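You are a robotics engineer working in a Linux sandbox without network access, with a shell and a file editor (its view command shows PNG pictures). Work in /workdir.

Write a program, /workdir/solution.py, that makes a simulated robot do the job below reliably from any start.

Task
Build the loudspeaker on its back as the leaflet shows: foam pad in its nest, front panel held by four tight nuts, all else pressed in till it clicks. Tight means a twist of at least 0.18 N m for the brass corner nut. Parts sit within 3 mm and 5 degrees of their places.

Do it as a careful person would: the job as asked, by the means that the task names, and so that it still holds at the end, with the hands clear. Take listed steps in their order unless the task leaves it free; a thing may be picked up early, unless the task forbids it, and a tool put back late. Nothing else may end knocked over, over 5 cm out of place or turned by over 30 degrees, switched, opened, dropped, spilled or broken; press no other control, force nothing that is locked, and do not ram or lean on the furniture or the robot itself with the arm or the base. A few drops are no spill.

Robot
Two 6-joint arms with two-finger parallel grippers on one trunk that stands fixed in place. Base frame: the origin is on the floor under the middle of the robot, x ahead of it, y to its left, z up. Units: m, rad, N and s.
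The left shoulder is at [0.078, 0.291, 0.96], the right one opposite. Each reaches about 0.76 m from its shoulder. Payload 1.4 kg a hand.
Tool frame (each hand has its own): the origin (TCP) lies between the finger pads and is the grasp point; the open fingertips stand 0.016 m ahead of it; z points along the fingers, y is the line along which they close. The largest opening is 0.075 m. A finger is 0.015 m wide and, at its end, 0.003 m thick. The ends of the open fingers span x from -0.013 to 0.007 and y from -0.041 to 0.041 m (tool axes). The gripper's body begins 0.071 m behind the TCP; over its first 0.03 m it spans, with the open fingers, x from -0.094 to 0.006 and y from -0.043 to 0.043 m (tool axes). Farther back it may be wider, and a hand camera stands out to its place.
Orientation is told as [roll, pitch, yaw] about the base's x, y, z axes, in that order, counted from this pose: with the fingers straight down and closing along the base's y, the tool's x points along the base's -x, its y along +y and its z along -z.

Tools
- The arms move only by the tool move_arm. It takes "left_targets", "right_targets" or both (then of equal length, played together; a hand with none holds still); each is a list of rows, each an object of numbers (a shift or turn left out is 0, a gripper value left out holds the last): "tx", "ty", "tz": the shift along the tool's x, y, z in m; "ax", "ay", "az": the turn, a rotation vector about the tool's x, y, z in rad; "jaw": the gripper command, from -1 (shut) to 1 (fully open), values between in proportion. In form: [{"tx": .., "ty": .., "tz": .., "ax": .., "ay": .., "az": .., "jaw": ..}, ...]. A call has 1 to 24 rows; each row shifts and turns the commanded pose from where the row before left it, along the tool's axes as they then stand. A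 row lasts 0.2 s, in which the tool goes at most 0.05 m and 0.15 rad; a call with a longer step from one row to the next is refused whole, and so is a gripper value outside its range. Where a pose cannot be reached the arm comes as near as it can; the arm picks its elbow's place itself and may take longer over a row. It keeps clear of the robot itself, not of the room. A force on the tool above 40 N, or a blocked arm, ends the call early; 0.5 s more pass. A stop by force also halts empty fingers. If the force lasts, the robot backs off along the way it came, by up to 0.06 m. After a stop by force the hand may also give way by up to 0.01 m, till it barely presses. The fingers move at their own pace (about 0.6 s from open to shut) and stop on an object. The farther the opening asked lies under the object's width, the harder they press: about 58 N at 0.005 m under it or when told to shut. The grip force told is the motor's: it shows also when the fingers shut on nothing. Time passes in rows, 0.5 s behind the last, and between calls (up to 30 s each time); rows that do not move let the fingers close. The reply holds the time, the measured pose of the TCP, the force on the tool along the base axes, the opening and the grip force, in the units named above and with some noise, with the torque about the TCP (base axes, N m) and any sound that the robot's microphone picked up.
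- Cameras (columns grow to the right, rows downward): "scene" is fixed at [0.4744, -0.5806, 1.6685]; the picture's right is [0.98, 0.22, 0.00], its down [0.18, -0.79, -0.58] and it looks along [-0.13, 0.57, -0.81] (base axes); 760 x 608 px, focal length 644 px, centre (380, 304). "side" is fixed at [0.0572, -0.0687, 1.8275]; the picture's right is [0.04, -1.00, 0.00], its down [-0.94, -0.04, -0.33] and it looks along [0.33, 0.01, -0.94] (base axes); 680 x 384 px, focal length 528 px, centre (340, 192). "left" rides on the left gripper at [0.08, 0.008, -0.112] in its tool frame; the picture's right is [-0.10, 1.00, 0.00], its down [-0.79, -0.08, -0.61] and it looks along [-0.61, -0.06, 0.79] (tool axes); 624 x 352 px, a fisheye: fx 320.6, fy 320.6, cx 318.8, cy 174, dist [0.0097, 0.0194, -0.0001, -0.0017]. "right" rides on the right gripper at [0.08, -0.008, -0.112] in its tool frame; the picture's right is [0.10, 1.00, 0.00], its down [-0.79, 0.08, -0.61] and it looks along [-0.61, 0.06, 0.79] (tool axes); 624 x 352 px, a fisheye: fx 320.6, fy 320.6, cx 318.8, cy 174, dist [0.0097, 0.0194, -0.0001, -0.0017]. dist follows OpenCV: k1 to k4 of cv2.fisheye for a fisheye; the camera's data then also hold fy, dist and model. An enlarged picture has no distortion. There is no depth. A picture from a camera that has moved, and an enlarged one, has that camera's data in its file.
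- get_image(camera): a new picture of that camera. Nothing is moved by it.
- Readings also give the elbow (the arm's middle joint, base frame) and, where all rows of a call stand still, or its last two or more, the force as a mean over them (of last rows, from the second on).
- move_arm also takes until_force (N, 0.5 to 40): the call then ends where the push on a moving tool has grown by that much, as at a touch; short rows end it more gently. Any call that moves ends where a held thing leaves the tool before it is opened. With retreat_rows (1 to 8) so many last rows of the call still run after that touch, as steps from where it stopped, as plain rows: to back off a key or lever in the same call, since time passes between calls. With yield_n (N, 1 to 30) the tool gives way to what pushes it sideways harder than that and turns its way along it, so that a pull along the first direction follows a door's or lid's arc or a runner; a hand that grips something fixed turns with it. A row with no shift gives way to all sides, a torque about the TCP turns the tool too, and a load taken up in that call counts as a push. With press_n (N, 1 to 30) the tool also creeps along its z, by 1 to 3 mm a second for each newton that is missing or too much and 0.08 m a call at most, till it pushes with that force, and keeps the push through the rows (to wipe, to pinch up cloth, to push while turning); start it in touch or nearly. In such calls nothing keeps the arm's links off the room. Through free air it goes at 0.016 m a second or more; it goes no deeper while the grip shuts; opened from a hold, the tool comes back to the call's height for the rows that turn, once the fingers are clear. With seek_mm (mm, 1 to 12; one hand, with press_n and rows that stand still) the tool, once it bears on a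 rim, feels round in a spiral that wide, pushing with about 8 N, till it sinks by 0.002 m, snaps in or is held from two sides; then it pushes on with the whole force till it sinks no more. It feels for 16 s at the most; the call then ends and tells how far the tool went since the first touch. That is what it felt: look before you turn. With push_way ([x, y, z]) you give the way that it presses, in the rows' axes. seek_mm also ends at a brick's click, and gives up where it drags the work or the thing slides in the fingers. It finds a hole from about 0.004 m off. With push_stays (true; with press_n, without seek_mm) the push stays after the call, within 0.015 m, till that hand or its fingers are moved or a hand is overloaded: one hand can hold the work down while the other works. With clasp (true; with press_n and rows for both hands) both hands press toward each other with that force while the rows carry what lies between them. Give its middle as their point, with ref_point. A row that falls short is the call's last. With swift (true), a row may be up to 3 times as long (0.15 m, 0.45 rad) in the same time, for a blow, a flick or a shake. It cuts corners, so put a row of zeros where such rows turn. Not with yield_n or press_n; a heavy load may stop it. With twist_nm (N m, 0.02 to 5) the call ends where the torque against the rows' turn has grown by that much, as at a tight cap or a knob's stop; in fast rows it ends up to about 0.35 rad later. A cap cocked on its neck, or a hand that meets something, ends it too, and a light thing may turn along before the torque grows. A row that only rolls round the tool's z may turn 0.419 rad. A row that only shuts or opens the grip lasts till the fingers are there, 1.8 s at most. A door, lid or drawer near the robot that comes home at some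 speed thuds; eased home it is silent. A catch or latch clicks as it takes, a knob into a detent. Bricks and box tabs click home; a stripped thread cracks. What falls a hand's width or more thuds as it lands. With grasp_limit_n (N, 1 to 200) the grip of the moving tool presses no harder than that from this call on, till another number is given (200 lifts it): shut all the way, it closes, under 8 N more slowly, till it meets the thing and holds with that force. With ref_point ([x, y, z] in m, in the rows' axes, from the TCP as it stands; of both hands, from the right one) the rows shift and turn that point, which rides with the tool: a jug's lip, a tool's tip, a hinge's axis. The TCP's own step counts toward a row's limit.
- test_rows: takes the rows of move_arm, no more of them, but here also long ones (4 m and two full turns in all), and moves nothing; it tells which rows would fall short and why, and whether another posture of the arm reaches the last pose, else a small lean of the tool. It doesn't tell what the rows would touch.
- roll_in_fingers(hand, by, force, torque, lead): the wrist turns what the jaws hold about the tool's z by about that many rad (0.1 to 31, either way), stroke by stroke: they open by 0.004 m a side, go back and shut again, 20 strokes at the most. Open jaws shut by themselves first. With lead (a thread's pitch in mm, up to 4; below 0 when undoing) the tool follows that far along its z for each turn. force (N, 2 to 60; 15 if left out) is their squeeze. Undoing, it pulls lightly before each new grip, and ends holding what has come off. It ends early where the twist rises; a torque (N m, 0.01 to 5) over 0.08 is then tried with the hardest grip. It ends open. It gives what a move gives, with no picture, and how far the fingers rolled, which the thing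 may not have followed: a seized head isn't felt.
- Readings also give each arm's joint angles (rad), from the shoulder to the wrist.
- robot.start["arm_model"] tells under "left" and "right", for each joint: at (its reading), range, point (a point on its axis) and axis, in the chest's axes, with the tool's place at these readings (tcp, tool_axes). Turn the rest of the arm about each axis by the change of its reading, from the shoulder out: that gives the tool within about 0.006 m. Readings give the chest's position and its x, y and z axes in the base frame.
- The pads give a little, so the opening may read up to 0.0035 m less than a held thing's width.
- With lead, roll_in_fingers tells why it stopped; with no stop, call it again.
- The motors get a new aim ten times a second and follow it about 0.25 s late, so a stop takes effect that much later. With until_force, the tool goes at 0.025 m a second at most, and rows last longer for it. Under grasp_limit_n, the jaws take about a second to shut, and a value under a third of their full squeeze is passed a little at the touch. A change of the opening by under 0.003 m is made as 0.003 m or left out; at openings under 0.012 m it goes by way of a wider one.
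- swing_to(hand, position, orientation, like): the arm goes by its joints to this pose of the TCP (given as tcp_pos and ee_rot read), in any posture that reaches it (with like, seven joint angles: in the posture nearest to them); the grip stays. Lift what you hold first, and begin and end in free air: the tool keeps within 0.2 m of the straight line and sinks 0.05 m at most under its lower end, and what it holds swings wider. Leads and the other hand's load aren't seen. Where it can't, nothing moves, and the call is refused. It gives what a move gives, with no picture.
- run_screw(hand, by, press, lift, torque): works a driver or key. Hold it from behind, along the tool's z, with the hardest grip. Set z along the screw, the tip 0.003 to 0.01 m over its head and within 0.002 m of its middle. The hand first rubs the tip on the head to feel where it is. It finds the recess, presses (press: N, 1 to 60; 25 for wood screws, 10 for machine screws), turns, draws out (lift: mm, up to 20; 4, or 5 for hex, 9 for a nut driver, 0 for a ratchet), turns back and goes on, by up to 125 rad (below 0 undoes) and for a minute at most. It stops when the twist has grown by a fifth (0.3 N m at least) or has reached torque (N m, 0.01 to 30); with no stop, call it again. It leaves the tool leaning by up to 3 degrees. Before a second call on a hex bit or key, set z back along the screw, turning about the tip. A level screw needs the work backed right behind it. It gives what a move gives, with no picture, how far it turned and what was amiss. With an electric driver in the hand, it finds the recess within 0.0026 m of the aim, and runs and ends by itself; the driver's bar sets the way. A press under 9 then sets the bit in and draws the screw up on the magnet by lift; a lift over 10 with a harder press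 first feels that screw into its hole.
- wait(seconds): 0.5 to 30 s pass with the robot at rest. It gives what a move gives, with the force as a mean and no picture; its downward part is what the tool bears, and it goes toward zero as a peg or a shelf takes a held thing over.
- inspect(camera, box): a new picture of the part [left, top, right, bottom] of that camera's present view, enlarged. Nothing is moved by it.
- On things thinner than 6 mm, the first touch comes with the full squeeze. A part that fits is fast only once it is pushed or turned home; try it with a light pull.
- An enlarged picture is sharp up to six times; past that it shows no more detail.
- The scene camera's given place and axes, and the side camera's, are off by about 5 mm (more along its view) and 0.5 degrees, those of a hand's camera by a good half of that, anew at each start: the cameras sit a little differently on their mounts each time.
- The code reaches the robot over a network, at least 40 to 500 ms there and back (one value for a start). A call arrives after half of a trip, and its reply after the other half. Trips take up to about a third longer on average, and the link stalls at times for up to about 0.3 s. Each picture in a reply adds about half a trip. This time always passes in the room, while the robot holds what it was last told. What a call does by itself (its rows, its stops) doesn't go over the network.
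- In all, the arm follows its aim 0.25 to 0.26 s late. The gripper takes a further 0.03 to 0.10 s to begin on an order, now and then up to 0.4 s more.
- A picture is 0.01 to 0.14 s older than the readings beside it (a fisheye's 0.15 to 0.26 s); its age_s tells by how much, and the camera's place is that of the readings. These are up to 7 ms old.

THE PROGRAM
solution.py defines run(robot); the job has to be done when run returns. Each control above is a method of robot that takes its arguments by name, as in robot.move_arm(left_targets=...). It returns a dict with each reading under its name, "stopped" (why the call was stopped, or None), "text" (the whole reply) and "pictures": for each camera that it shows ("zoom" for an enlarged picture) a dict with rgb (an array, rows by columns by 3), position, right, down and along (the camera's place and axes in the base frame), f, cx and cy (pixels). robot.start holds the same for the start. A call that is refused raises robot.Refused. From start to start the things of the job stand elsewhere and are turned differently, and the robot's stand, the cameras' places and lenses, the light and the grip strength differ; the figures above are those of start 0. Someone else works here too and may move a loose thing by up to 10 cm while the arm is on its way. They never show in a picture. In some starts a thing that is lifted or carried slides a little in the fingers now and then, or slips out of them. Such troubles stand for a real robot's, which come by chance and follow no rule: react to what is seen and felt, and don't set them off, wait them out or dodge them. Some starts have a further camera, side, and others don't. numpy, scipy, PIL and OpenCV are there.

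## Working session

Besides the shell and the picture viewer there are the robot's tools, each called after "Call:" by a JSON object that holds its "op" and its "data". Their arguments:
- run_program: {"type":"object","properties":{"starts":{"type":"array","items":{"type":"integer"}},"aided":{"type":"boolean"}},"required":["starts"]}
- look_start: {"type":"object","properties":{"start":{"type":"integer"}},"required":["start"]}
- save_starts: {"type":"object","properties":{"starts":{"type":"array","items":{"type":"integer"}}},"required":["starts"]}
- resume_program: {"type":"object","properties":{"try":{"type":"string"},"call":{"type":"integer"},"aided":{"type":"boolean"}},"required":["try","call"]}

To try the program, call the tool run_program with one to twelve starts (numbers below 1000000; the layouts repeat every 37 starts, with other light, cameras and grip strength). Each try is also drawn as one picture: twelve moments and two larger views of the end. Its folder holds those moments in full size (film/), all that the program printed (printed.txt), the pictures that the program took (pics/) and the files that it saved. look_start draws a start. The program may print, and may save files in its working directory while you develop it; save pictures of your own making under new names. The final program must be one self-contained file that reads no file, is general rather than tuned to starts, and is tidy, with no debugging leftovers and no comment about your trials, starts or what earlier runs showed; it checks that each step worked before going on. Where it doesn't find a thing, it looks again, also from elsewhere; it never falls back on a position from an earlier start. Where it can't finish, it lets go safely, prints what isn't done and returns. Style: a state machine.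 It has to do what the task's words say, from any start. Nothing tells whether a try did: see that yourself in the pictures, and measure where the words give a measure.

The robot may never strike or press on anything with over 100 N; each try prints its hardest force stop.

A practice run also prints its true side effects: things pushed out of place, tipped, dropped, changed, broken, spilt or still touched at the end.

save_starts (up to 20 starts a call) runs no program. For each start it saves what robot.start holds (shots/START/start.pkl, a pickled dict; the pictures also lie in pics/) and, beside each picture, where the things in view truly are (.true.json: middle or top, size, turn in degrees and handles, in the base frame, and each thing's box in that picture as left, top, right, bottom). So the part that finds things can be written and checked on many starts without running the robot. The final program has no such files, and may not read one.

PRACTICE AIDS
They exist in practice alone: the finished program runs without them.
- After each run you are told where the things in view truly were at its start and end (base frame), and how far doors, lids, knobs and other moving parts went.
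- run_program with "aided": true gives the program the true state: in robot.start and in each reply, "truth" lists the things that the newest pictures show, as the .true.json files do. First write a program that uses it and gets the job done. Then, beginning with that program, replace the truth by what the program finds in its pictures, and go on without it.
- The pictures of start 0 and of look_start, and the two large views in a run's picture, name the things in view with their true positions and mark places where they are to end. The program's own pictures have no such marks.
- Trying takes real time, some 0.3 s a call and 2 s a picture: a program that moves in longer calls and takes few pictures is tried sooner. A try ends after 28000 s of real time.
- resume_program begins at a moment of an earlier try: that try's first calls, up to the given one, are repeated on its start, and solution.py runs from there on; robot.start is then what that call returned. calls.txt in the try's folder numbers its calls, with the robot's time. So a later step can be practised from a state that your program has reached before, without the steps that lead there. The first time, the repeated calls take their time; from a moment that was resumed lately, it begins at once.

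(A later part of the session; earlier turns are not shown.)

```bash
cd /workdir && cat src/70_builder.py
```

```text
# ---------------------------------------------------------------- the state machine

State = Enum("State", "SURVEY CHOOSE SLIDE SEARCH LOOK PLAN PICK SET_DOWN INSERT CHECK PRESS STANCE SCREW TIGHTEN "
                      "RECOVER FINISH DONE")
MAX_TROUBLES, MAX_STATES = 14, 200
PRESS_FORCES = (4, 9, 15, 21, 27, 32)
RUNNING_GRIP, SEATING_TWIST, TIGHT_TWIST = 14, 0.15, 0.42
BRINK, MAX_SWERVE = 0.125, 16 * DEG
FREE_THREAD, PITCH, NUT_STIFFNESS = 0.006, 0.001, 2.5


class Step:
    """A step of the leaflet, and how it has gone so far."""

    def __init__(self, name, seat):
        self.name, self.seat = name, shift(np.array(seat) * MM)
        self.troubles = self.states = self.slides = self.searches = self.presses = self.deliveries = 0
        self.strokes = self.false_stops = 0
        self.last_seen, self.stroke, self.at_seat, self.unconfirmed = None, None, False, False


class Builder:
    """Each state is a method that does one thing, checks it and returns the next state."""

    def __init__(self, robot):
        self.bench, self.steps = Bench(robot), [Step(*step) for step in LEAFLET]
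        self.thing = self.move = self.trouble = None
        self.final = self.aside = self.surveyed = False
        self.state, self.rescues = None, 0

    @property
    def scene(self):
        return self.bench.scene

    @property
    def step(self):
        return self.steps[0]

    @property
    def seat(self):
        return self.scene.cabinet.T @ self.step.seat

    @property
    def height(self):
        """How far the part is above its seat."""
        return (self.thing.T - self.seat)[2, 3]

    @property
    def off_axis(self):
        return np.linalg.norm((self.thing.middle - self.seat[:3, 3])[:2])

    @property
    def clicked(self):
        return self.thing.kind.clicks and self.step.at_seat and self.bench.link.latched

    def run(self, state=State.SURVEY):
        while state is not State.DONE:
            try:
                state = self.enter(state)
            except Exception as trouble:
                self.trouble, state = trouble, State.RECOVER
                self.step.troubles += 1

    def enter(self, state):
        if self.steps:
            self.step.states += 1
            if self.step.states > MAX_STATES or self.step.troubles > MAX_TROUBLES:
                state = State.FINISH
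        if state is not State.RECOVER:
            self.state = state
        return getattr(self, state.name.lower())()

    def survey(self):
        """Finds the board, learns where the hands truly are, and finds the parts."""
        self.bench.find_board()
        views = self.bench.calibrate()
        self.bench.find_trunk(views)
        self.bench.take_stock(views + self.bench.tiles(), [step.name for step in self.steps])
        self.surveyed = True
        return State.CHOOSE

    def choose(self):
        """Takes up the leaflet's next step with the handiest part for it; first stands up a tube that could roll off."""
        if not self.steps:
            return State.FINISH
        for thing in self.scene.loose("tube"):
            if self.rescues < 3 and thing.T[2, 2] < 0.9 and (thing.middle - self.scene.board[:3, 3])[0] < -BRINK:
                self.rescues += 1
                return self.put_aside(thing)
        if self.step.slides < 3 and self.slide_wanted().any():
            blockers = in_the_way(self.scene, self.slide_wanted())
            if not blockers:
                return State.SLIDE
            if self.step.name in ("nut", "woofer"):
                self.step.slides += 1
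                return self.put_aside(blockers[0])
        things = self.scene.loose(self.step.name)
        if not things:
            return State.SEARCH
        self.thing = min(things, key=lambda thing: thing.failures + np.linalg.norm(thing.middle - self.seat[:3, 3]))
        self.aside = False
        return State.LOOK

    def put_aside(self, thing):
        self.thing, self.aside = thing, True
        return State.LOOK

    def slide_wanted(self):
        """The cabinet is drawn near for the fine work, and goes back while a finger still fits into the woofer's hole.

        It gives way to a part that cannot be taken from before it.
        """
        scene, along, least = self.scene, self.scene.cabinet.T[:3, 0], 0.03
        goal = scene.board[:3, 3] if self.step.name == "woofer" else berth(scene, self.bench.arms)
        if any(thing.failures and scene.hemmed_in(thing) for thing in scene.loose(self.step.name)):
            goal, least = moved(scene.board, 0.03 * X), 0.012
        length = along @ (goal - scene.cabinet.T[:3, 3])
        return along * length * (abs(length) > least and self.step.name != "ring")

    def slide(self):
        """Sets the fingers astride the cabinet's near end and drags it along."""
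        bench, scene, move, planned = self.bench, self.scene, self.slide_wanted(), self.scene.cabinet.T
        self.step.slides += 1
        arm, stand, slack = plan_slide(scene, bench.arms, move)
        bench.travel(arm, shift(0, 0, PICK_LIFT) @ stand.T, stand.opening)
        T = bench.sight_cabinet(arm, stand.T[:3, 3]) @ inv(planned) @ stand.T
        arm.arrive(T)
        start, way, end, force = scene.cabinet.T, unit(move), slack + np.linalg.norm(move), 2.0
        riders = [thing for thing in scene.things if scene.aboard(thing)]
        for length in np.r_[np.arange(slack, end, 0.008), end, end]:
            force = arm.haul(shift(length * way) @ T, way, force)
            gone = way * max((arm.T - T)[:3, 3] @ way - slack, 0)
            scene.move_assembly(shift(gone) @ start)
        for thing in riders:
            thing.T = shift(gone) @ thing.T
        arm.relax()
        arm.glide(shift(gone) @ T, pace=0.3)
        arm.rise(PICK_LIFT)
        bench.sight_cabinet(arm, arm.T[:3, 3])
        return State.CHOOSE

    def search(self):
        """Looks what has gone where: round the place of the last trouble, and next time all over the table."""
        bench, step = self.bench, self.step
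        step.searches += 1
        if step.last_seen is not None and step.searches % 3:
            views = bench.views_round(step.last_seen)
        else:
            views = [view for arm in bench.arms for view in bench.outlooks(arm)]
            step.troubles += 2
            if step.searches > 4:
                bench.mirages.clear()
        step.last_seen = None
        bench.take_stock(views + bench.tiles(), [step.name for step in self.steps])
        return State.CHOOSE

    def look(self):
        """Finds how the part lies; of the capacitor also which end is the silver one."""
        bench, thing = self.bench, self.thing
        bench.review_cabinet()
        doubtful = thing.misses > 2 or thing.failures > 5
        if doubtful or not (bench.examine(thing) or bench.examine(thing, unit(Z + np.cross(Z, bench.arm.T[:3, 0])))):
            self.scene.things.remove(thing)
            bench.mirages.append((thing.kind, thing.middle))
            self.step.last_seen = thing.middle
            return State.SEARCH
        if thing.kind.name == "capacitor":
            near = thing.T[:3, 2] * np.sign(thing.T[:3, 2] @ (bench.arm.chain.base - thing.middle))
            for end in (near, -near):
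                if abs(thing.up) < 0.7:
                    with suppress(NoWay):
                        bench.sight_resting(bench.face(thing, unit(end + 0.5 * Z)), thing)
        on_stud = thing.kind.name == self.step.name == "nut" and self.off_axis < 0.004 and self.height < FREE_THREAD + 0.003
        return State.STANCE if on_stud and self.scene.panel.seated else State.PLAN

    def plan(self):
        """Plans the part's next move. If there is none, another part is tried, or a neighbour is put aside."""
        thing = self.thing
        self.step.deliveries, self.step.presses, self.step.at_seat = 0, 0, False
        if thing.up < 0:
            thing.flip()
        sunk = (self.scene.dropped(thing.kind, thing.T) - thing.T)[2, 3]
        thing.T = shift(0, 0, sunk * (0 < sunk < 0.004)) @ thing.T
        try:
            self.move, self.final = plan_move(self.scene, self.bench.arms, thing, None if self.aside else self.seat)
        except NoWay as trouble:
            thing.failures += 1
            self.trouble, self.step.troubles = trouble, self.step.troubles + 1
            near = [other for other in self.scene.things if not other.seated and other.failures < thing.failures
                    and other is not self.scene.panel and np.linalg.norm(other.middle - thing.middle) < other.kind.reach + 0.07]
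            if self.aside or not near or any(other.failures < thing.failures for other in self.scene.loose(self.step.name)):
                return State.CHOOSE
            return self.put_aside(min(near, key=lambda other: np.linalg.norm(other.middle - thing.middle)))
        return State.PICK

    def pick(self):
        """Looks once more from just above the part, grips it and lifts it."""
        bench, thing, move, planned = self.bench, self.thing, self.move, self.thing.T
        arm, kind = move.arm, thing.kind
        bench.travel(arm, shift(0, 0, PICK_LIFT) @ move.pick.T, move.pick.opening)
        self.step.unconfirmed = not bench.sight_resting(arm, thing) and not self.step.unconfirmed
        T = bench.goal = thing.T @ inv(planned) @ move.pick.T
        change = gap(move.pick.T, T)
        if self.step.unconfirmed:
            thing.misses += 1
            return State.LOOK
        if np.linalg.norm(change[:3]) > 0.005 or np.linalg.norm(change[3:]) > 10 * DEG or thing.up < 0:
            return State.PLAN
        arm.glide(shift(0, 0, 0.012) @ T)
        arm.arrive(T)
        arm.trim(np.zeros(3), T[:3, 3], 0.0012, tries=3)
        arm.set_opening(0, grasp_limit_n=kind.grip)
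        if not move.width - (0.022 if kind.soft else 0.005) < arm.opening < move.width + 0.007:
            thing.misses += 1
            raise Lost(f"the fingers missed the {kind.name}")
        thing.T = pinched(thing, move.G, arm.T)
        if not kind.soft:
            bench.sight_resting(arm, thing, tilt=0.02)
        arm.held, arm.H, arm.calibration.load = thing, inv(arm.T) @ thing.T, kind.weight
        arm.rise(PICK_LIFT)
        self.check_hold()
        return State.INSERT if self.final else State.SET_DOWN

    def check_hold(self):
        if self.move.arm.opening < 0.5 * self.move.width:
            raise Trouble(f"the {self.thing.kind.name} has slipped out of the fingers")

    def hand_for(self, T):
        """The hand's pose, near to the planned one, that puts the held part at T or, if it hangs askew, nearly so."""
        kind, H, planned = self.thing.kind, self.move.arm.H, self.move.place.T
        if kind.turns:
            return min(T @ kind.spins() @ inv(H), key=lambda hand: np.linalg.norm(gap(hand, planned)[3:]))
        swerve = rotvec(swing((planned @ H)[:3, 2], T[:3, 2]))
        R = turn(unit(swerve) * min(np.linalg.norm(swerve), MAX_SWERVE)) @ planned[:3, :3]
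        return pose(R, moved(T, kind.middle) - R @ moved(H, kind.middle))

    def let_go(self):
        arm = self.move.arm
        arm.calibration.load = 0.0
        arm.relax()
        self.thing.T, arm.held = arm.T @ arm.H, None
        arm.set_opening(self.move.place.opening, grasp_limit_n=200)
        arm.rise(0.03)

    def set_down(self):
        """Puts the part down, to take it anew or to have it out of the way."""
        arm, kind, place = self.move.arm, self.thing.kind, self.move.place.T @ inv(self.move.G)
        self.bench.travel(arm, shift(0, 0, 0.02) @ self.hand_for(place))
        self.check_hold()
        self.bench.sight_held(arm)
        arm.glide(shift(0, 0, 0.005) @ self.hand_for(place))
        arm.glide(shift(0, 0, -0.002) @ self.hand_for(place), pace=0.15, free=False)
        for _ in range(2):
            height = (moved(arm.T @ arm.H, kind.middle) - moved(place, kind.middle))[2]
            if height > 0.0015:
                arm.lower(arm.H[:3, 3], height + 0.001)
        if height > 0.004:
            arm.barred.append(self.bench.goal)
        self.let_go()
        self.thing.T = shift(0, 0, (moved(place, kind.middle) - self.thing.middle)[2]) @ self.thing.T
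        self.thing.relays += 1
        self.thing.failures += self.thing.relays > 4
        return State.CHOOSE if self.aside else State.LOOK

    def insert(self):
        """Lines the held part up with its seat by sight, works it in and presses it home."""
        bench, step, kind, arm = self.bench, self.step, self.thing.kind, self.move.arm
        step.deliveries += 1
        bench.travel(arm, self.hand_for(shift(0, 0, kind.entry + kind.hover) @ self.seat))
        self.check_hold()
        seat = self.sight_seat(arm)
        if kind.name == "nut":
            step.seat = bench.sight_stud(arm, step.seat)
        arm.glide(self.hand_for(shift(0, 0, kind.entry + 0.004) @ seat), pace=0.3)
        seat, step.at_seat, bench.link.latched = self.sight_seat(arm), True, False
        if tilt_of(self.hand_for(seat) @ arm.H) > 2 * DEG:
            raise Askew(f"the {kind.name} has turned in the fingers")
        (self.peck_in if kind.reach < 0.02 else self.rub_in)(arm, seat)
        if kind.name != "nut":
            self.send_home(arm, seat)
        self.let_go()
        return State.STANCE if kind.name == "nut" else State.CHECK

    def rub_in(self, arm, seat):
        """Sets a large part down on the rim of its seat, and rubs it in."""
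        kind, tip = self.thing.kind, arm.H[:3, 3]
        arm.trim(tip, seat[:3, 3] + kind.entry * Z, 0.0005, self.hand_for(seat)[:3, :3] if kind.turns else None, (0.002, 0.006))
        arm.lower(tip, moved(arm.T, tip)[2] - seat[2, 3] - max(kind.entry - 0.0045, -0.0005))
        self.work_in(seat, max(kind.entry - 0.0035, 0.0035 if kind.short else 0.002), 24)

    def peck_in(self, arm, seat):
        """Sets a small part down on its seat, sees how far off it is, and sets it down anew till it drops in."""
        kind, tip, entry = self.thing.kind, arm.H[:3, 3], self.thing.kind.entry
        q, move, sight = arm.q, seat[:3, 3] + entry * Z - moved(arm.T, tip), unit(seat[:3, 3] - moved(arm.T, arm.eye))
        doubts = np.array([unit(np.cross(Z, sight)), unit(sight * [1, 1, 0]) / max(-sight[2], 0.4)])
        doubts *= 0.0003 if kind.name == "nut" else 0.0009
        unseen, heights = 0, [0.0]
        for count in range(7 if kind.name == "tube" else 14):
            q = q + arm.fine_step(tip, move, None)[0]
            arm.touch_down(q, tip)
            off, seen = self.bench.sight_landing(arm, self.step.seat[:3, 3] + entry * Z)
            if np.linalg.norm((moved(arm.T, tip) - seat[:3, 3])[:2]) > 0.008:
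                break
            looks_sunk = kind.name != "nut" or off[:2] @ sight[:2] * sight[2] > 0.0015 * (1 - sight[2] ** 2)
            if off[2] < min(max(heights[-3:]) - 0.0022, -0.0028 if looks_sunk else -0.005):
                return
            heights.append(off[2])
            unseen = 0 if seen else unseen + 1
            if unseen > 1 and kind.name == "nut":
                raise Askew("the nut has turned in the fingers")
            wish = np.sqrt(max(count - 2, 0) / 2) * np.array([np.cos(2.4 * count), np.sin(2.4 * count)]) @ doubts
            move = (wish - off) * [1, 1, 0]
            move = unit(move) * (min(0.7 * np.linalg.norm(move), 0.002) if count else min(np.linalg.norm(move), 0.004))
        raise Trouble(f"the {kind.name} does not go in")

    def send_home(self, arm, seat):
        kind = self.thing.kind
        arm.glide(self.hand_for(shift(0, 0, kind.short) @ seat), pace=0.15, free=False)
        if kind.soft:
            self.shuffle(arm, seat)
        self.work_in(seat, kind.short + 0.0025, 12)
        if not kind.short:
            self.bear_on(arm, arm.H[:3, 3], PRESS_FORCES if kind.clicks else (3,))

    def shuffle(self, arm, seat):
        """Slides a part that can tip in the fingers to and fro along its nest, so that neither end stays on the rim."""
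        tip = arm.H[:3, 3]
        for x in (3, 6, 0, -3, -6, 0):
            arm.rub(tip, (moved(seat, X * x * MM) - moved(arm.T, tip)) * [1, 1, 0], 0.0, 2, 1.5)

    def sight_seat(self, arm):
        if arm.held:
            self.bench.sight_held(arm)
        return self.bench.sight_cabinet(arm, self.seat[:3, 3]) @ self.step.seat

    def work_in(self, seat, height, rubs):
        """Rubs the held part to and fro over its seat, in a widening spiral, till it has sunk to that height."""
        arm, kind, tip, drag = self.move.arm, self.thing.kind, self.move.arm.H[:3, 3], 0.2
        for count in range(rubs):
            here = moved(arm.T, tip)
            if here[2] - seat[2, 3] < height or self.clicked:
                return
            move = (seat[:3, 3] - here + turn(Z * 2.4 * count) @ X * 0.0005 * np.sqrt(count)) * [1, 1, 0]
            if np.linalg.norm(move) > 0.009:
                break
            move += 0.001 * unit(move)
            angle = gap(arm.T, self.hand_for(seat))[5] + 0.0004 / kind.reach * (count % 3 - 1) if kind.turns else None
            force = 2 + kind.weight / 3 + count % 4 // 3 * 2
            arm.rub(tip, move, angle, force, drag * force)
            drag = np.clip(drag + 50 * (here + move - moved(arm.T, tip)) @ unit(move), 0, 0.8)
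        raise Trouble(f"the {kind.name} does not go in")

    def bear_on(self, arm, point, forces):
        """Pushes down harder and harder, till the part clicks or the hand slides off."""
        start = moved(arm.T, point)
        for force in forces:
            if self.clicked or np.linalg.norm(moved(arm.T, point) - start) > 0.007 + self.thing.kind.short + 0.0007 * force:
                break
            arm.push(point, force)
        arm.relax()

    def check(self):
        """A click tells that the part is home; without one, it is looked at."""
        bench, thing, kind = self.bench, self.thing, self.thing.kind
        if self.clicked:
            return self.done()
        if kind.soft:
            there, seat = bench.sight_in_depth(thing, self.step.seat), self.seat
        else:
            arm = bench.face(thing)
            seat = self.seat if thing is self.scene.panel else self.sight_seat(arm)
            there = bench.sight_resting(arm, thing, lift=0.003, tilt=0.03, perhaps=seat)
        if not there:
            return State.LOOK
        aside, above = np.linalg.norm((thing.middle - moved(seat, kind.middle))[:2]), thing.T[2, 3] - seat[2, 3]
        turned = min(np.linalg.norm(gap(T, thing.T)[3:]) for T in seat @ kind.spins()) if kind.turns else tilt_of(thing.T)
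        if not kind.clicks and aside < 0.0055 and above < 0.0025 and turned < 4 * DEG and tilt_of(thing.T) < 0.003 / kind.reach:
            return self.done()
        near = aside < (0.004 if kind.clicks else 0.007) and above < kind.entry + 0.002 and turned < 15 * DEG
        return State.PRESS if kind.press and near and thing.up >= 0 and self.step.presses < 3 else State.PLAN

    def press(self):
        """Presses the part home with the fingertips."""
        thing, kind, before = self.thing, self.thing.kind, self.thing.T
        self.step.presses += 1
        arm, T = plan_press(self.scene, self.bench.arms, thing)
        self.bench.travel(arm, shift(0, 0, 0.015) @ T, kind.press.opening)
        if not self.bench.sight_resting(arm, thing) and self.step.presses > 2:
            return State.LOOK
        T = shift((thing.T - before)[:3, 3]) @ T
        arm.arrive(shift(0, 0, 0.004) @ T)
        arm.trim(FINGERTIP, moved(T, FINGERTIP), 0.0008, above=(0.002, 0.004), tries=3)
        arm.glide(shift(0, 0, min(self.seat[2, 3] - thing.T[2, 3], 0)) @ T, pace=0.15, free=False)
        self.bear_on(arm, FINGERTIP, PRESS_FORCES if kind.clicks else (3, 6))
        arm.rise(0.03)
        return State.CHECK

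    def done(self):
        self.thing.T, self.thing.seated = self.seat, True
        self.steps.pop(0)
        return State.CHOOSE

    def put_nut(self, height):
        self.thing.T = shift(0, 0, height) @ self.seat

    def sight_nut(self, arm):
        """Where the nut's seat is as this arm sees it, and how high the nut stands above it if it can be made out."""
        nut, height, view = self.thing, self.height, arm.look("normal", at=self.thing.middle)
        seat = self.bench.sight_cabinet(arm, self.seat[:3, 3], view) @ self.step.seat
        self.put_nut(height)
        found = refine([view], nut.kind, shift(0, 0, height) @ seat, self.scene.parts(nut), 0.0005, 0.003)
        return seat[:3, 3], (found.T - seat)[2, 3] if found.score > SEEN else None

    def stance(self):
        """Plans the strokes on a nut, and tries one over it to see how the hand's place errs with its heading."""
        nut, step, sightings = self.thing, self.step, []
        self.put_nut(max(self.height, 0))
        stroke = plan_stroke(self.scene, self.bench.arms, nut, self.seat)
        for heading in (stroke.last, stroke.middle, stroke.first):
            self.bench.travel(stroke.arm, on_nut(stroke, nut.T[:3, 3] + 0.01 * Z, heading), NUT_OPENING)
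            sightings.append(self.sight_nut(stroke.arm))
        seats, heights = np.array([seat for seat, _ in sightings]), [height for _, height in sightings if height is not None]
        if heights:
            self.put_nut(np.median(heights))
        elif not step.strokes:
            raise Lost("the nut is not on its stud")
        step.stroke = stroke._replace(seat=self.seat[:3, 3], drift=seats - seats[-1])
        return State.SCREW if self.height < FREE_THREAD + 0.003 or step.strokes > 3 else State.PLAN

    def to_nut(self, heading):
        """Has the open fingers stand round the nut at a heading."""
        stroke = self.step.stroke
        T = on_nut(stroke, self.seat[:3, 3] + max(self.height, 0) * Z, heading)
        miss = gap(stroke.arm.T, T)
        if np.linalg.norm(miss[:3]) > 0.009 or np.linalg.norm(miss[3:]) > 0.2:
            self.bench.travel(stroke.arm, shift(0, 0, 0.008) @ T, NUT_OPENING)
            stroke.arm.arrive(T)

    def grip_nut(self, base, heading, grip):
        nut, arm = self.thing, self.step.stroke.arm
        arm.trim(np.zeros(3), on_nut(self.step.stroke, base, heading)[:3, 3], 0.0012, tries=3)
        arm.set_opening(0.013, grasp_limit_n=grip)
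        nut.misses = 0 if 0.017 < arm.opening < 0.026 else nut.misses + 1
        if nut.misses:
            raise (Trouble if nut.misses == 1 else Lost)("the fingers missed the nut")

    def off_nut(self, arm):
        arm.relax()
        arm.set_opening(NUT_OPENING)
        arm.rise(0.022)

    def screw(self):
        """Runs the nut down by one stroke with a light grip, and feels whether it bears on the panel."""
        step, stroke, arm, height = self.step, self.step.stroke, self.step.stroke.arm, self.height
        self.to_nut(stroke.first)
        base = self.sight_seat(arm)[:3, 3] + max(height, 0) * Z
        self.put_nut(height)
        if np.linalg.norm(self.seat[:3, 3] - stroke.seat) > 0.005:
            return State.STANCE
        self.grip_nut(base, stroke.first, RUNNING_GRIP)
        twist = SEATING_TWIST + 0.04 * step.false_stops
        try:
            arm.play(arm.sweep(nut_arc(stroke, base, stroke.first, stroke.last), push=2 if height > 0.004 else 0.5),
                     pace=2.5, swift=True, twist_nm=twist)
            bears = arm.torque[2] > twist or height < -0.0007
        except OutOfReach:
            raise
        except Stopped:
            bears = True
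        heading = heading_of(arm.T, stroke.middle)
        self.put_nut(height - (stroke.first - heading) / (2 * np.pi) * PITCH)
        step.strokes += 1
        if bears:
            self.off_nut(arm)
            return State.TIGHTEN
        back = arm.sweep(nut_arc(stroke, base, heading, stroke.first, hop=0.004))
        arm.play([arm.q + arm.lead(STILL)] + back, rest=2, pace=2.5, opening=NUT_OPENING, swift=True)
        return State.SCREW

    def tighten(self):
        """Turns the nut on in small steps with the full grip, till it stands the twist."""
        stroke, arm = self.step.stroke, self.step.stroke.arm
        heading, twist = min(stroke.first, stroke.middle + 50 * DEG), 0.0
        self.step.false_stops += 1
        self.to_nut(heading)
        seat, height = self.sight_nut(arm)
        self.put_nut(max(self.height if height is None else height, 0))
        if height is not None and height > 0.0035:
            return State.SCREW
        base = seat - drift_at(stroke, heading)
        self.grip_nut(base, heading, 200)
        grip = inv(on_nut(stroke, base, heading)) @ arm.T
        while twist < TIGHT_TWIST and heading > stroke.last:
            step = np.clip((TIGHT_TWIST + 0.05 - twist) / NUT_STIFFNESS, 2 * DEG, 10 * DEG)
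            arm.play(arm.sweep(on_nut(stroke, base, heading - step * np.array([0, 1])) @ grip)[1:], rest=2, pace=0.6)
            heading, twist = heading - step, arm.torque[2]
        holds = twist >= TIGHT_TWIST and arm.opening > 0.017
        self.off_nut(arm)
        return self.done() if holds else State.TIGHTEN if twist > SEATING_TWIST else State.SCREW

    def recover(self):
        """Backs the hand off after a trouble, and finds the state to go on from."""
        bench, arm, trouble, step = self.bench, self.bench.arm, self.trouble, self.step
        print(f"{step.name}: {trouble}")
        arm.read(bench.link("wait", seconds=1))
        if isinstance(trouble, OutOfReach):
            arm.barred.append(bench.goal)
        if arm.held:
            arm.set_opening(0)
        if arm.held and (self.clicked or arm.opening < 0.5 * self.move.width):
            arm.held.T = self.scene.dropped(arm.held.kind, arm.T @ arm.H)
            arm.held, arm.calibration.load = None, 0.0
        arm.relax()
        if not arm.held:
            arm.set_opening(arm.opening + 0.012, grasp_limit_n=200)
        arm.rise(0.03)
        if not self.surveyed:
            step.troubles += 3
            return State.SURVEY
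        if arm.held:
            if not self.final or step.deliveries > 2 or isinstance(trouble, (OutOfReach, Askew)):
                self.move, self.final = self.move._replace(place=self.move.pick), False
            return State.INSERT if self.final else State.SET_DOWN
        if self.thing not in self.scene.things or self.thing.seated:
            return State.CHOOSE
        if step.at_seat and self.off_axis < 0.005 and not isinstance(trouble, Lost):
            return State.STANCE if step.name == "nut" else State.CHECK
        if self.state in (State.LOOK, State.PICK, State.SET_DOWN) and isinstance(trouble, (Stopped, Lost)):
            step.last_seen = self.thing.middle
            return State.SEARCH
        return State.LOOK

    def finish(self):
        """Lets go of what is still held, takes the hands clear and tells what is not done."""
        for arm in self.bench.arms:
            with suppress(Exception):
                if arm.held:
                    self.move = self.move._replace(place=self.move.pick)
                    self.set_down()
            with suppress(Exception):
                self.bench.park(arm)
        if self.steps:
            print(f"Not done: {', '.join(step.name for step in self.steps)} ({self.trouble})")
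        else:
            print("The loudspeaker is built.")
        return State.DONE
```

```bash
cd /workdir && dev/sl 051_start160 1 80; echo; echo ......; dev/sl 051_start160 420 693 | cut -c1-700
```

```text
SURVEY c0 board 0.75 (array([527.62,  47.39, 770.75]), np.float64(-0.24746144203195322)) fingers left True [-3.0 0.1 5.8 0.9 0.7 -0.3] fingers right True [1.9 0.3 -1.7 -2.0 -1.1 1.0] search woofer 24 0.68[80.1 -160.0 31.8] 0.15[15.4 -109.7 43.4] search ring 24 0.61[80.1 -300.4 3.7] 0.25[121.8 132.7 17.8] 0.24[76.3 279.8 56.2] 0.20[110.5 194.9 29.3] search foam 24 0.75[75.5 325.3 13.2] 0.63[60.5 340.3 13.3] 0.53[90.3 340.9 13.0] search crossover 24 0.47[-82.0 377.9 14.5] 0.27[-68.9 348.8 14.3] 0.21[-69.1 -110.0 16.5] search tweeter 24 0.78[-57.3 -109.0 14.7] search tube 24 0.68[-26.6 -316.1 13.5] 0.60[-42.3 -415.5 -0.1] 0.15[107.1 113.5 32.6] search capacitor 24 0.71[-29.8 369.3 8.1] 0.31[-26.4 387.9 -2.5] 0.30[37.9 -31.1 18.8] search nut 24 0.76[-105.4 -246.7 5.6] 0.68[-105.4 -130.4 5.0] 0.67[-105.5 -188.6 4.9] 0.59[-132.3 -295.7 5.2] 0.36[68.1 28.1 19.7] 
SLIDE c50 cab.73(-0.1 -0.6 -0.3) cab.67(3.1 -0.3 0.5) 
LOOK c70 cab.76(-0.5 -1.2 -0.3) see l-90/-10/-0 .46 t173 e(37.7 -57.6 1.6) t0#4 
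PLAN c76 plan crossover left 5.2 relay to [-80.6 300.6 40.6] -2/52/6 -45/-24/-0 G [0.0 -5.5 -0.6] open [66.0 66.0] 
PICK c76 see l-2/51/6 .07 t173 e(37.7 -57.6 -1.9) t0#5 
LOOK c80 see l-90/-10/0 .50 t171 e(41.2 -56.8 -0.3) t0#6 
PLAN c84 plan crossover left 9.0 relay to [-89.9 294.2 25.6] 89/-28/5 90/37/0 G [-2.6 0.0 -3.5] open [75.0 75.0] 
PICK c84 see l88/-28/5 .18 t171 e(41.2 -56.8 -0.3) t0#7 trim 88/-28/5 [1.3 -0.8 0.9] -> [0.6 -0.5 0.8] 1 calls jaw 0 -> 0.0 TROUBLE Lost('the fingers missed the crossover') 
RECOVER c92 jaw 12 -> 12.0 
SEARCH c96 search crossover 8 0.44[-64.0 311.3 14.3] 0.27[-51.0 281.7 14.2] 0.22[-79.4 348.2 13.7] 0.19[33.3 115.4 36.9] 
LOOK c110 see l-105/-10/-0 .71 t0 e(-2.1 -1.8 0.8) t0#8 
PLAN c113 plan crossover left 3.0 final 64/-0/-0 -139/0/0 G [-1.5 14.7 33.0] open [50.0 50.0] 
PICK c113 see l63/-0/-0 .66 t0 e(-1.6 -1.0 0.3) t0#9 trim 64/0/0 [-1.2 -0.5 0.0] -> [0.6 -0.6 0.2] 2 calls jaw 0 -> 27.9 see l64/0/0 .63 t1 e(-2.4 -0.4 0.4) t0#10 
INSERT c124 held.82 e(-2.0 0.3 2.1) t0#11 

......
trim 43/35/1 [-0.3 -0.9 2.9] -> [-0.8 0.4 -4.7] 3 calls jaw 13 -> 21.6 turn 0.15 -85/34/-1 [1.2 1.1 10.0] w 21.5 F [-3.9  0.6  0.1] Mz +0.060 lag [-7.9 19.8 -17.4 19.4 -42.7 -44.8] back 43/35/-0 [0.5 -1.4 16.4] w 50.3 F [-4.2  3.2 -1.4] Mz -0.020 lag [3.3 14.4 7.1 -7.2 17.8 7.7] 
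SCREW c567 cab.62(-1.1 0.3 -0.2) trim 43/35/1 [0.6 -2.4 4.0] -> [-0.9 -0.2 -1.3] 2 calls jaw 13 -> 21.8 turn 0.15 -85/34/-1 [1.9 0.5 12.5] w 21.8 F [-4.3  1.  -0.3] Mz +0.050 lag [-6.4 20.4 -9.4 14.5 -36.5 -45.6] back 43/35/-1 [4.3 -2.4 16.1] w 50.4 F [-2.1  2.  -0.5] Mz -0.010 lag [6.2 8.2 17.6 0.2 21.5 16.2] 
SCREW c573 cab.62(0.4 -0.5 -0.0) trim 43/35/1 [2.9 -2.5 3.5] -> [0.0 -0.3 -1.2] 2 calls jaw 13 -> 22.1 turn 0.15 -85/34/-1 [1.8 0.9 10.5] w 22.1 F [-3.3  1.   0.6] Mz +0.030 lag [-5.9 19.1 -13.2 18.1 -36.9 -47.6] back 43/35/-0 [1.2 -0.5 16.0] w 50.1 F [-4.9  2.9 -1.1] Mz +0.030 lag [5.6 19.8 -2.3 -0.2 18.7 10.3] 
SCREW c579 cab.62(-0.4 -0.0 0.0) trim 43/34/2 [0.4 -1.2 3.9] -> [-1.8 0.2 -1.5] 3 calls jaw 13 -> 22.2 turn 0.15 -85/33/-1 [0.7 2.2 11.6] w 22.4 F [-3.6  1.3 -0.3] Mz +0.050 lag [-6.2 12.6 7.7 -5.7 -43.2 -45.5] back 43/35/0 [1.2 -0.8 15.2] w 50.2 F [-3.4  2.8 -0.5] Mz -0.050 lag [5.8 8.4 18.4 -14.3 20.7 10.3] 
SCREW c586 cab.61(-0.6 0.5 0.0) trim 43/35/0 [0.9 -2.0 3.5] -> [3.2 -1.6 7.8] 3 calls jaw 13 -> 14.6 TROUBLE Trouble('the fingers missed the nut') 
RECOVER c591 jaw 27 -> 26.7 
STANCE c595 cab.77(2.2 1.1 0.4) nut 0.53 height 0.6 err [-1.6 0.2 1.1] y89 t0 at [95.0 59.0 100.5] #119 cab.69(-2.1 -1.0 -0.7) nut 0.79 height 0.9 err [0.7 1.3 1.1] y89 t0 at [95.0 59.0 100.5] #121 cab.62(0.5 0.6 0.3) nut 0.64 height 0.7 err [-0.0 0.6 1.1] y89 t0 at [95.0 59.0 100.5] #123 stroke left [ 35.   0.  43. -22. -87.] drift [1.7 0.9 0.1] [-0.3 -0.5 -1.1] 
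SCREW c606 cab.62(-0.3 -0.0 0.3) trim 43/35/1 [-0.0 -1.4 6.3] -> [-0.2 0.5 -1.1] 2 calls jaw 13 -> 22.2 turn 0.15 -85/33/-1 [1.3 0.4 10.4] w 22.2 F [-4.1  2.2 -1.7] Mz +0.000 lag [-8.9 10.7 2.5 0.5 -46.2 -44.6] back 43/35/-0 [3.1 -0.2 16.6] w 50.2 F [-3.4  2.7 -0.9] Mz +0.000 lag [7.4 9.6 15.3 -8.6 21.2 11.3] 
SCREW c612 cab.61(-0.5 0.0 0.1) trim 43/34/0 [2.6 -0.9 5.7] -> [0.5 -0.6 1.4] 2 calls jaw 13 -> 22.0 turn 0.15 -84/33/-1 [-0.1 4.5 10.5] w 22.0 F [-3.2  2.1 -1. ] Mz +0.180 lag [-4.0 29.7 -29.3 17.9 -53.5 -61.0] jaw 50 -> 49.8 
TIGHTEN c621 cab.61(-0.5 -0.3 -0.4) nut 0.60 height 0.3 err [1.6 0.7 1.0] y-88 t0 at [96.0 59.0 99.5] #127 trim 28/34/-1 [0.6 2.2 -0.3] -> [-0.3 -0.7 -0.2] 2 calls jaw 13 -> 20.5 tighten 19/34/-0 [-0.3 0.4 9.5] w 20.2 F [ 3.4 -2.6  0.4] Mz +0.310 lag [-6.7 -35.7 17.2 -19.0 -30.5 -33.3] tighten 16/34/-0 [-0.4 0.4 9.4] w 20.2 F [ 3.5 -1.8  1.4] Mz +0.350 lag [-5.8 -35.6 17.8 -20.5 -29.0 -37.5] tighten 13/34/-1 [-0.4 0.4 9.7] w 20.2 F [ 3.1 -3.   1.4] Mz +0.420 lag [-6.2 -33.6 14.8 -17.4 -30.8 -38.1] jaw 50 -> 50.2 
LOOK c635 see r120/-10/-0 .67 t0 e(0.9 -0.3 -0.3) t0#128 
PLAN c640 plan nut right 2.4 final 120/-10/-0 -59/-10/0 G [-1.9 0.0 21.5] open [44.5 44.5] 
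PICK c640 see r120/-10/0 .56 t0 e(0.6 -1.4 -0.4) t0#129 trim 120/-10/-0 [0.1 0.5 -0.4] -> [0.1 0.5 -0.4] 0 calls jaw 0 -> 21.3 see r120/-10/-0 .49 t0 e(0.6 0.2 -0.3) t0#130 
INSERT c647 held.63 e(1.3 -1.5 -0.2) t1#131 cab.57(-1.0 1.8 1.0) cab.57(-0.5 0.1 1.0) stud 0.48/20 [0.5 0.4 -0.0] held.42 e(1.5 -2.1 -0.6) t0#134 cab.55(0.2 0.3 1.1) peck -60/-10/-0 [-0.7 -0.9 6.6] lag [3.4 31.7 -11.7 14.4 10.1 0.5] cab.38(-1.2 0.0 0.3) landed 0.31 off [-0.72 0.53 -4.0] tilt 0.6 Fz 0.3 #137 jaw 44 -> 44.7 
STANCE c661 cab.72(2.9 -1.4 -0.6) nut 0.65 height 6.6 err [-0.7 -0.5 -2.1] y96 t0 at [-98.0 55.0 105.5] #139 cab.61(-0.6 0.2 -0.9) nut 0.61 height 7.7 err [-0.4 -0.1 -2.1] y96 t0 at [-98.0 55.0 105.5] #141 cab.55(0.1 0.5 -0.6) nut 0.67 height 5.3 err [-1.0 -0.4 -2.1] y96 t0 at [-98.0 55.0 105.5] #143 stroke left [   0.    0.   68.  -37. -142.] drift [0.1 0.4 0.0] [-0.4 0.0 -0.3] 
SCREW c674 cab.53(-0.4 0.0 -0.5) trim 68/0/0 [-0.6 -0.5 -2.0] -> [-0.6 -0.5 -2.0] 0 calls jaw 13 -> 21.2 turn 0.15 -140/0/0 [-0.6 -1.3 12.2] w 21.1 F [ 3.2 -1.5 -0.8] Mz +0.020 lag [-3.6 -24.5 11.1 5.8 13.1 -48.6] back 68/-0/-0 [-2.1 -2.5 17.6] w 50.1 F [ 2.  -0.8  0.8] Mz -0.020 lag [-7.0 -22.1 11.2 -16.1 0.3 11.8] 
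SCREW c680 cab.54(-0.4 0.4 -0.6) trim 68/1/-0 [-2.2 -2.6 3.6] -> [0.1 0.0 1.6] 1 calls jaw 13 -> 22.2 turn 0.15 -139/1/0 [-0.8 -0.3 12.5] w 22.2 F [ 0.2 -0.9  0. ] Mz +0.060 lag [-0.8 -24.8 16.7 -2.4 21.4 -46.2] back 68/-0/-0 [-2.5 -1.3 15.9] w 50.2 F [ 2.9 -1.6  0.5] Mz +0.000 lag [-2.8 -21.5 5.4 -12.6 3.7 16.0] 
SCREW c685 cab.54(-0.3 0.2 -0.5) trim 68/0/-1 [-2.7 -1.1 2.5] -> [0.5 0.0 1.6] 1 calls jaw 13 -> 21.8 turn 0.15 -140/1/0 [-2.1 -1.3 13.3] w 20.9 F [ 1.4 -0.9  1.3] Mz +0.040 lag [-4.1 -20.6 16.4 -4.2 17.6 -51.4] back 68/-0/-1 [-2.8 -4.1 16.5] w 49.9 F [ 2.4 -2.9 -0.1] Mz -0.020 lag [-11.1 -16.3 3.4 -6.7 2.3 9.5] 
SCREW c690 cab.53(-0.8 0.4 -0.6) trim 68/2/-1 [-2.5 -4.1 3.8] -> [0.3 0.2 1.8] 1 calls jaw 13 -> 22.1 turn 0.15 -140/1/1 [-1.5 -1.2 13.5] w 22.1 F [ 1.5 -1.4  0.6] Mz +0.000 lag [-2.8 -17.3 15.0 -1.8 16.6 -48.2] back 68/-0/-0 [-2.1 -2.3 17.2] w 50.1 F [ 1.5 -0.3  0.5] Mz -0.010 lag [-5.4 -21.0 14.9 -20.8 2.5 17.4] 
SCREW c695 cab.53(-0.3 0.3 -0.4) trim 68/1/0 [-2.1 -2.3 4.7] -> [-0.7 0.6 -0.6] 1 calls jaw 13 -> 22.0 turn 0.15 -140/1/1 [-1.0 -1.2 10.1] w 21.8 F [ 1.7 -0.8 -0.5] Mz +0.050 lag [-2.4 -20.5 7.1 8.5 16.1 -47.6] back 68/-0/-0 [-2.8 -2.5 14.6] w 49.7 F [ 1.4 -0.4  0.5] Mz -0.020 lag [-7.1 -18.7 3.8 -9.8 2.0 11.7] 
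SCREW c700 cab.55(-0.5 0.0 -0.5) trim 68/1/-1 [-2.7 -2.2 3.1] -> [0.8 0.3 1.7] 1 calls jaw 13 -> 21.5 turn 0.15 -140/1/1 [-1.1 -1.3 13.0] w 20.8 F [ 1.4 -1.5 -0.4] Mz +0.020 lag [-2.2 -17.6 4.7 2.4 10.1 -47.6] back 68/-0/-0 [-3.0 -1.2 15.5] w 49.8 F [ 1.4 -0.7  0.5] Mz -0.040 lag [-3.3 -14.8 4.3 -15.2 3.2 15.4] 
SCREW c705 cab.53(-0.2 0.3 -0.3) trim 68/0/-1 [-3.2 -1.2 4.2] -> [0.9 -1.0 2.5] 2 calls jaw 13 -> 22.2 turn 0.15 -140/0/1 [-0.7 -1.5 11.6] w 22.2 F [ 2.1 -1.6 -0.5] Mz +0.070 lag [-3.9 -20.6 4.8 3.7 6.9 -51.0] back 68/-0/-0 [-3.3 -1.9 13.9] w 50.2 F [ 3.2 -1.4  0.4] Mz -0.050 lag [-6.8 -16.5 2.7 -12.0 1.1 11.0] 
SCREW c711 cab.53(-0.5 0.3 -0.2) trim 68/1/-1 [-3.1 -1.9 3.2] -> [0.4 0.4 0.8] 1 calls jaw 13 -> 21.8 turn 0.15 -140/1/1 [-2.2 -2.3 10.0] w 20.8 F [ 1.6 -1.  -0.7] Mz +0.050 lag [-4.8 -23.1 5.4 2.8 13.6 -50.2] back 68/-0/-1 [-2.3 -2.8 12.3] w 49.8 F [ 1.5 -1.4  0.3] Mz +0.000 lag [-7.0 -17.4 -0.7 -1.6 2.4 13.6] 
SCREW c716 cab.52(0.1 0.5 -0.2) trim 68/1/-1 [-2.7 -2.8 2.4] -> [-1.0 -0.3 0.6] 3 calls jaw 13 -> 22.1 turn 0.15 -139/1/1 [-1.6 -1.6 10.0] w 22.1 F [ 1.1 -1.2 -0.7] Mz +0.060 lag [-4.6 -23.6 7.4 0.8 9.4 -53.7] back 68/-0/-0 [-3.1 -2.4 13.0] w 50.1 F [ 1.5 -1.4  0.3] Mz -0.030 lag [-8.1 -14.5 1.3 -8.8 0.7 12.7] 
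SCREW c723 cab.53(-0.5 0.4 -0.6) trim 68/1/-1 [-3.0 -2.5 4.0] -> [-0.4 0.3 2.1] 1 calls jaw 13 -> 22.0 turn 0.15 -139/1/1 [-1.0 -1.3 9.5] w 20.9 F [ 1.7 -1.  -1.2] Mz +0.030 lag [-2.4 -24.3 9.0 -0.2 9.4 -51.6] back 68/-0/-0 [-3.5 -2.3 12.4] w 49.9 F [ 3.4 -1.4  0.5] Mz +0.010 lag [-7.3 -12.5 -2.0 -7.2 2.6 11.4] 
SCREW c728 cab.52(-0.2 0.1 -0.4) trim 68/1/-1 [-3.7 -2.2 3.4] -> [-0.6 -0.7 0.6] 2 calls jaw 13 -> 22.1 turn 0.15 -139/1/1 [-1.0 -1.3 8.6] w 22.2 F [ 2.  -0.6 -1. ] Mz +0.090 lag [-1.9 -21.3 3.5 5.3 10.6 -56.2] back 68/-0/-1 [-4.4 -3.8 12.6] w 49.9 F [ 2.9 -0.8 -0.2] Mz +0.010 lag [-12.9 -9.4 -2.6 -7.5 2.2 5.7] 
SCREW c734 cab.52(-0.7 0.4 -0.5) trim 67/2/-1 [-4.2 -3.9 4.5] -> [-0.4 0.5 -0.1] 3 calls jaw 13 -> 21.1 turn 0.15 -43/4/-0 [13.7 -10.3 7.0] w 12.3 F [ 0.1  0.5 -0.8] Mz -0.040 lag [-1.2 -2.3 -7.3 3.1 0.4 -1.7] jaw 50 -> 50.4 
TIGHTEN c744 cab.63(-0.8 0.6 -1.1) nut 0.76 height 0.6 err [-0.6 -0.2 1.1] y92 t0 at [-98.0 55.0 99.5] #157 trim 13/0/0 [0.2 -0.0 1.8] -> [0.2 -0.0 1.8] 0 calls jaw 13 -> 21.2 tighten 7/-0/-0 [-0.0 -0.7 9.6] w 21.2 F [-1.9 -0.6 -0.1] Mz +0.500 lag [9.2 24.0 -23.9 10.1 9.7 -65.6] jaw 50 -> 50.2 
LOOK c754 see r120/-10/-0 .68 t0 e(1.0 -0.6 -0.7) t0#158 
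PLAN c760 plan nut right 3.9 final 15/30/-0 31/30/0 G [-4.3 0.0 20.4] open [44.5 44.5] 
PICK c760 see r15/30/0 .57 t0 e(0.8 0.6 -0.7) t0#159 trim 15/29/-2 [-1.3 3.2 0.3] -> [-2.0 -0.2 0.3] 3 calls jaw 0 -> 20.5 see r15/29/-1 .70 t1 e(-0.1 -1.3 -0.3) t1#160 
INSERT c772 held.62 e(-1.9 1.5 1.7) t0#161 cab.64(-0.7 -0.8 0.5) cab.64(-0.1 0.0 0.5) stud 0.63/20 [0.4 -0.5 -0.0] held.12 e(-1.0 0.9 2.3) t1#164 cab.61(-0.7 1.2 0.7) peck 31/28/-1 [-0.1 1.0 5.1] lag [-0.5 19.5 6.9 7.2 14.6 0.9] cab.60(-1.6 0.3 0.1) landed 0.37 off [-6.37 -4.25 -5.7] tilt 1.5 Fz -0.3 #167 jaw 44 -> 44.5 
STANCE c785 cab.59(0.3 0.8 0.2) nut 0.09 height -99.0 err [-0.2 114.1 -11.6] y-99 t0 at [97.0 58.0 99.5] #169 cab.62(-0.3 -1.1 0.7) nut 0.26 height -99.0 err [-0.2 115.2 -11.6] y-99 t0 at [97.0 58.0 99.5] #171 cab.69(2.2 0.3 0.8) nut 0.00 height -99.0 err [-2.3 115.1 -11.6] y-99 t0 at [97.0 58.0 99.5] #173 TROUBLE Lost('the nut is not on its stud') 
RECOVER c797 jaw 62 -> 62.5 
LOOK c801 see r30/25/0 .12 t0 e(-2.3 115.1 -11.6) t0#174 see r75/35/-0 .21 t0 e(-2.3 115.1 -11.6) t0#175 
SEARCH c805 search nut 8 0.50[24.2 127.3 10.9] 0.39[-28.5 -283.6 5.4] 
LOOK c818 see l90/-10/-0 .56 t46 e(67.3 -82.2 0.6) t90#176 see l-120/8/-2 .08 t46 e(67.3 -82.2 0.6) t90#177 
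SEARCH c826 search nut 8 0.42[93.7 44.9 11.0] 0.31[-175.6 -127.7 0.7] 
LOOK c838 see l-45/35/-0 .76 t90 e(0.3 -0.3 0.6) t90#178 
PLAN c840 plan failed no way to take the nut to its place 
LOOK c840 see l-45/34/-0 .79 t90 e(-1.0 -0.2 0.2) t90#179 
PLAN c842 plan failed no way to take the nut to its place 
LOOK c842 see l-45/35/-0 .79 t90 e(-0.5 -0.7 0.3) t90#180 
PLAN c844 plan failed no way to take the nut to its place 
LOOK c844 see l-45/35/-0 .77 t90 e(-0.9 -1.6 0.3) t90#181 
PLAN c846 plan failed no way to take the nut to its place 
LOOK c846 see l-45/35/0 .78 t90 e(-0.4 -0.9 0.3) t90#182 
PLAN c848 plan failed no way to take the nut to its place 
LOOK c848 see l-45/35/-0 .78 t91 e(0.1 -1.1 0.3) t90#183 
PLAN c850 plan failed no way to take the nut to its place 
LOOK c850 
SEARCH c850 search nut 24 0.42[-89.9 226.5 9.9] 0.42[92.8 44.9 10.0] 0.38[-91.2 129.6 11.2] 
LOOK c894 see l-105/-1/0 .68 t100 e(-87.1 -170.9 89.6) t0#184 see l-15/-1/0 .13 t100 e(-87.1 -170.9 89.6) t0#185 
SEARCH c901 search nut 8 0.31[-163.5 -138.8 0.6] 0.19[-176.2 48.1 102.0] 
LOOK c914 see r-75/-10/-0 .05 t90 e(-10.9 80.1 98.9) t0#186 see r15/17/-0 .01 t90 e(-10.9 80.1 98.9) t0#187 
SEARCH c921 search nut 8 0.49[24.2 127.2 11.0] 
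SEARCH c933 search nut 24 0.36[-91.5 128.5 10.9] 
LOOK c977 see l91/-10/-0 .33 t90 e(-86.8 -74.2 88.0) t0#188 
PLAN c980 plan failed no way to take the nut to its place 
LOOK c980 see l90/-10/-0 .38 t90 e(-86.8 -74.2 88.0) t0#189 see l-120/8/0 .30 t90 e(-86.8 -74.2 88.0) t0#190 
SEARCH c987 search nut 8 0.33[-89.9 129.4 10.7] 
SEARCH c1001 search nut 24 0.37[-91.2 129.2 11.2] 
LOOK c1045 see l90/-10/0 .37 t90 e(-85.4 -73.6 88.3) t0#191 see l-120/8/0 .24 t90 e(-85.4 -73.6 88.3) t0#192 
SEARCH c1053 search nut 24 Not done: nut, tube, tube, tweeter, woofer, ring (no way to take the nut to its place) 
```

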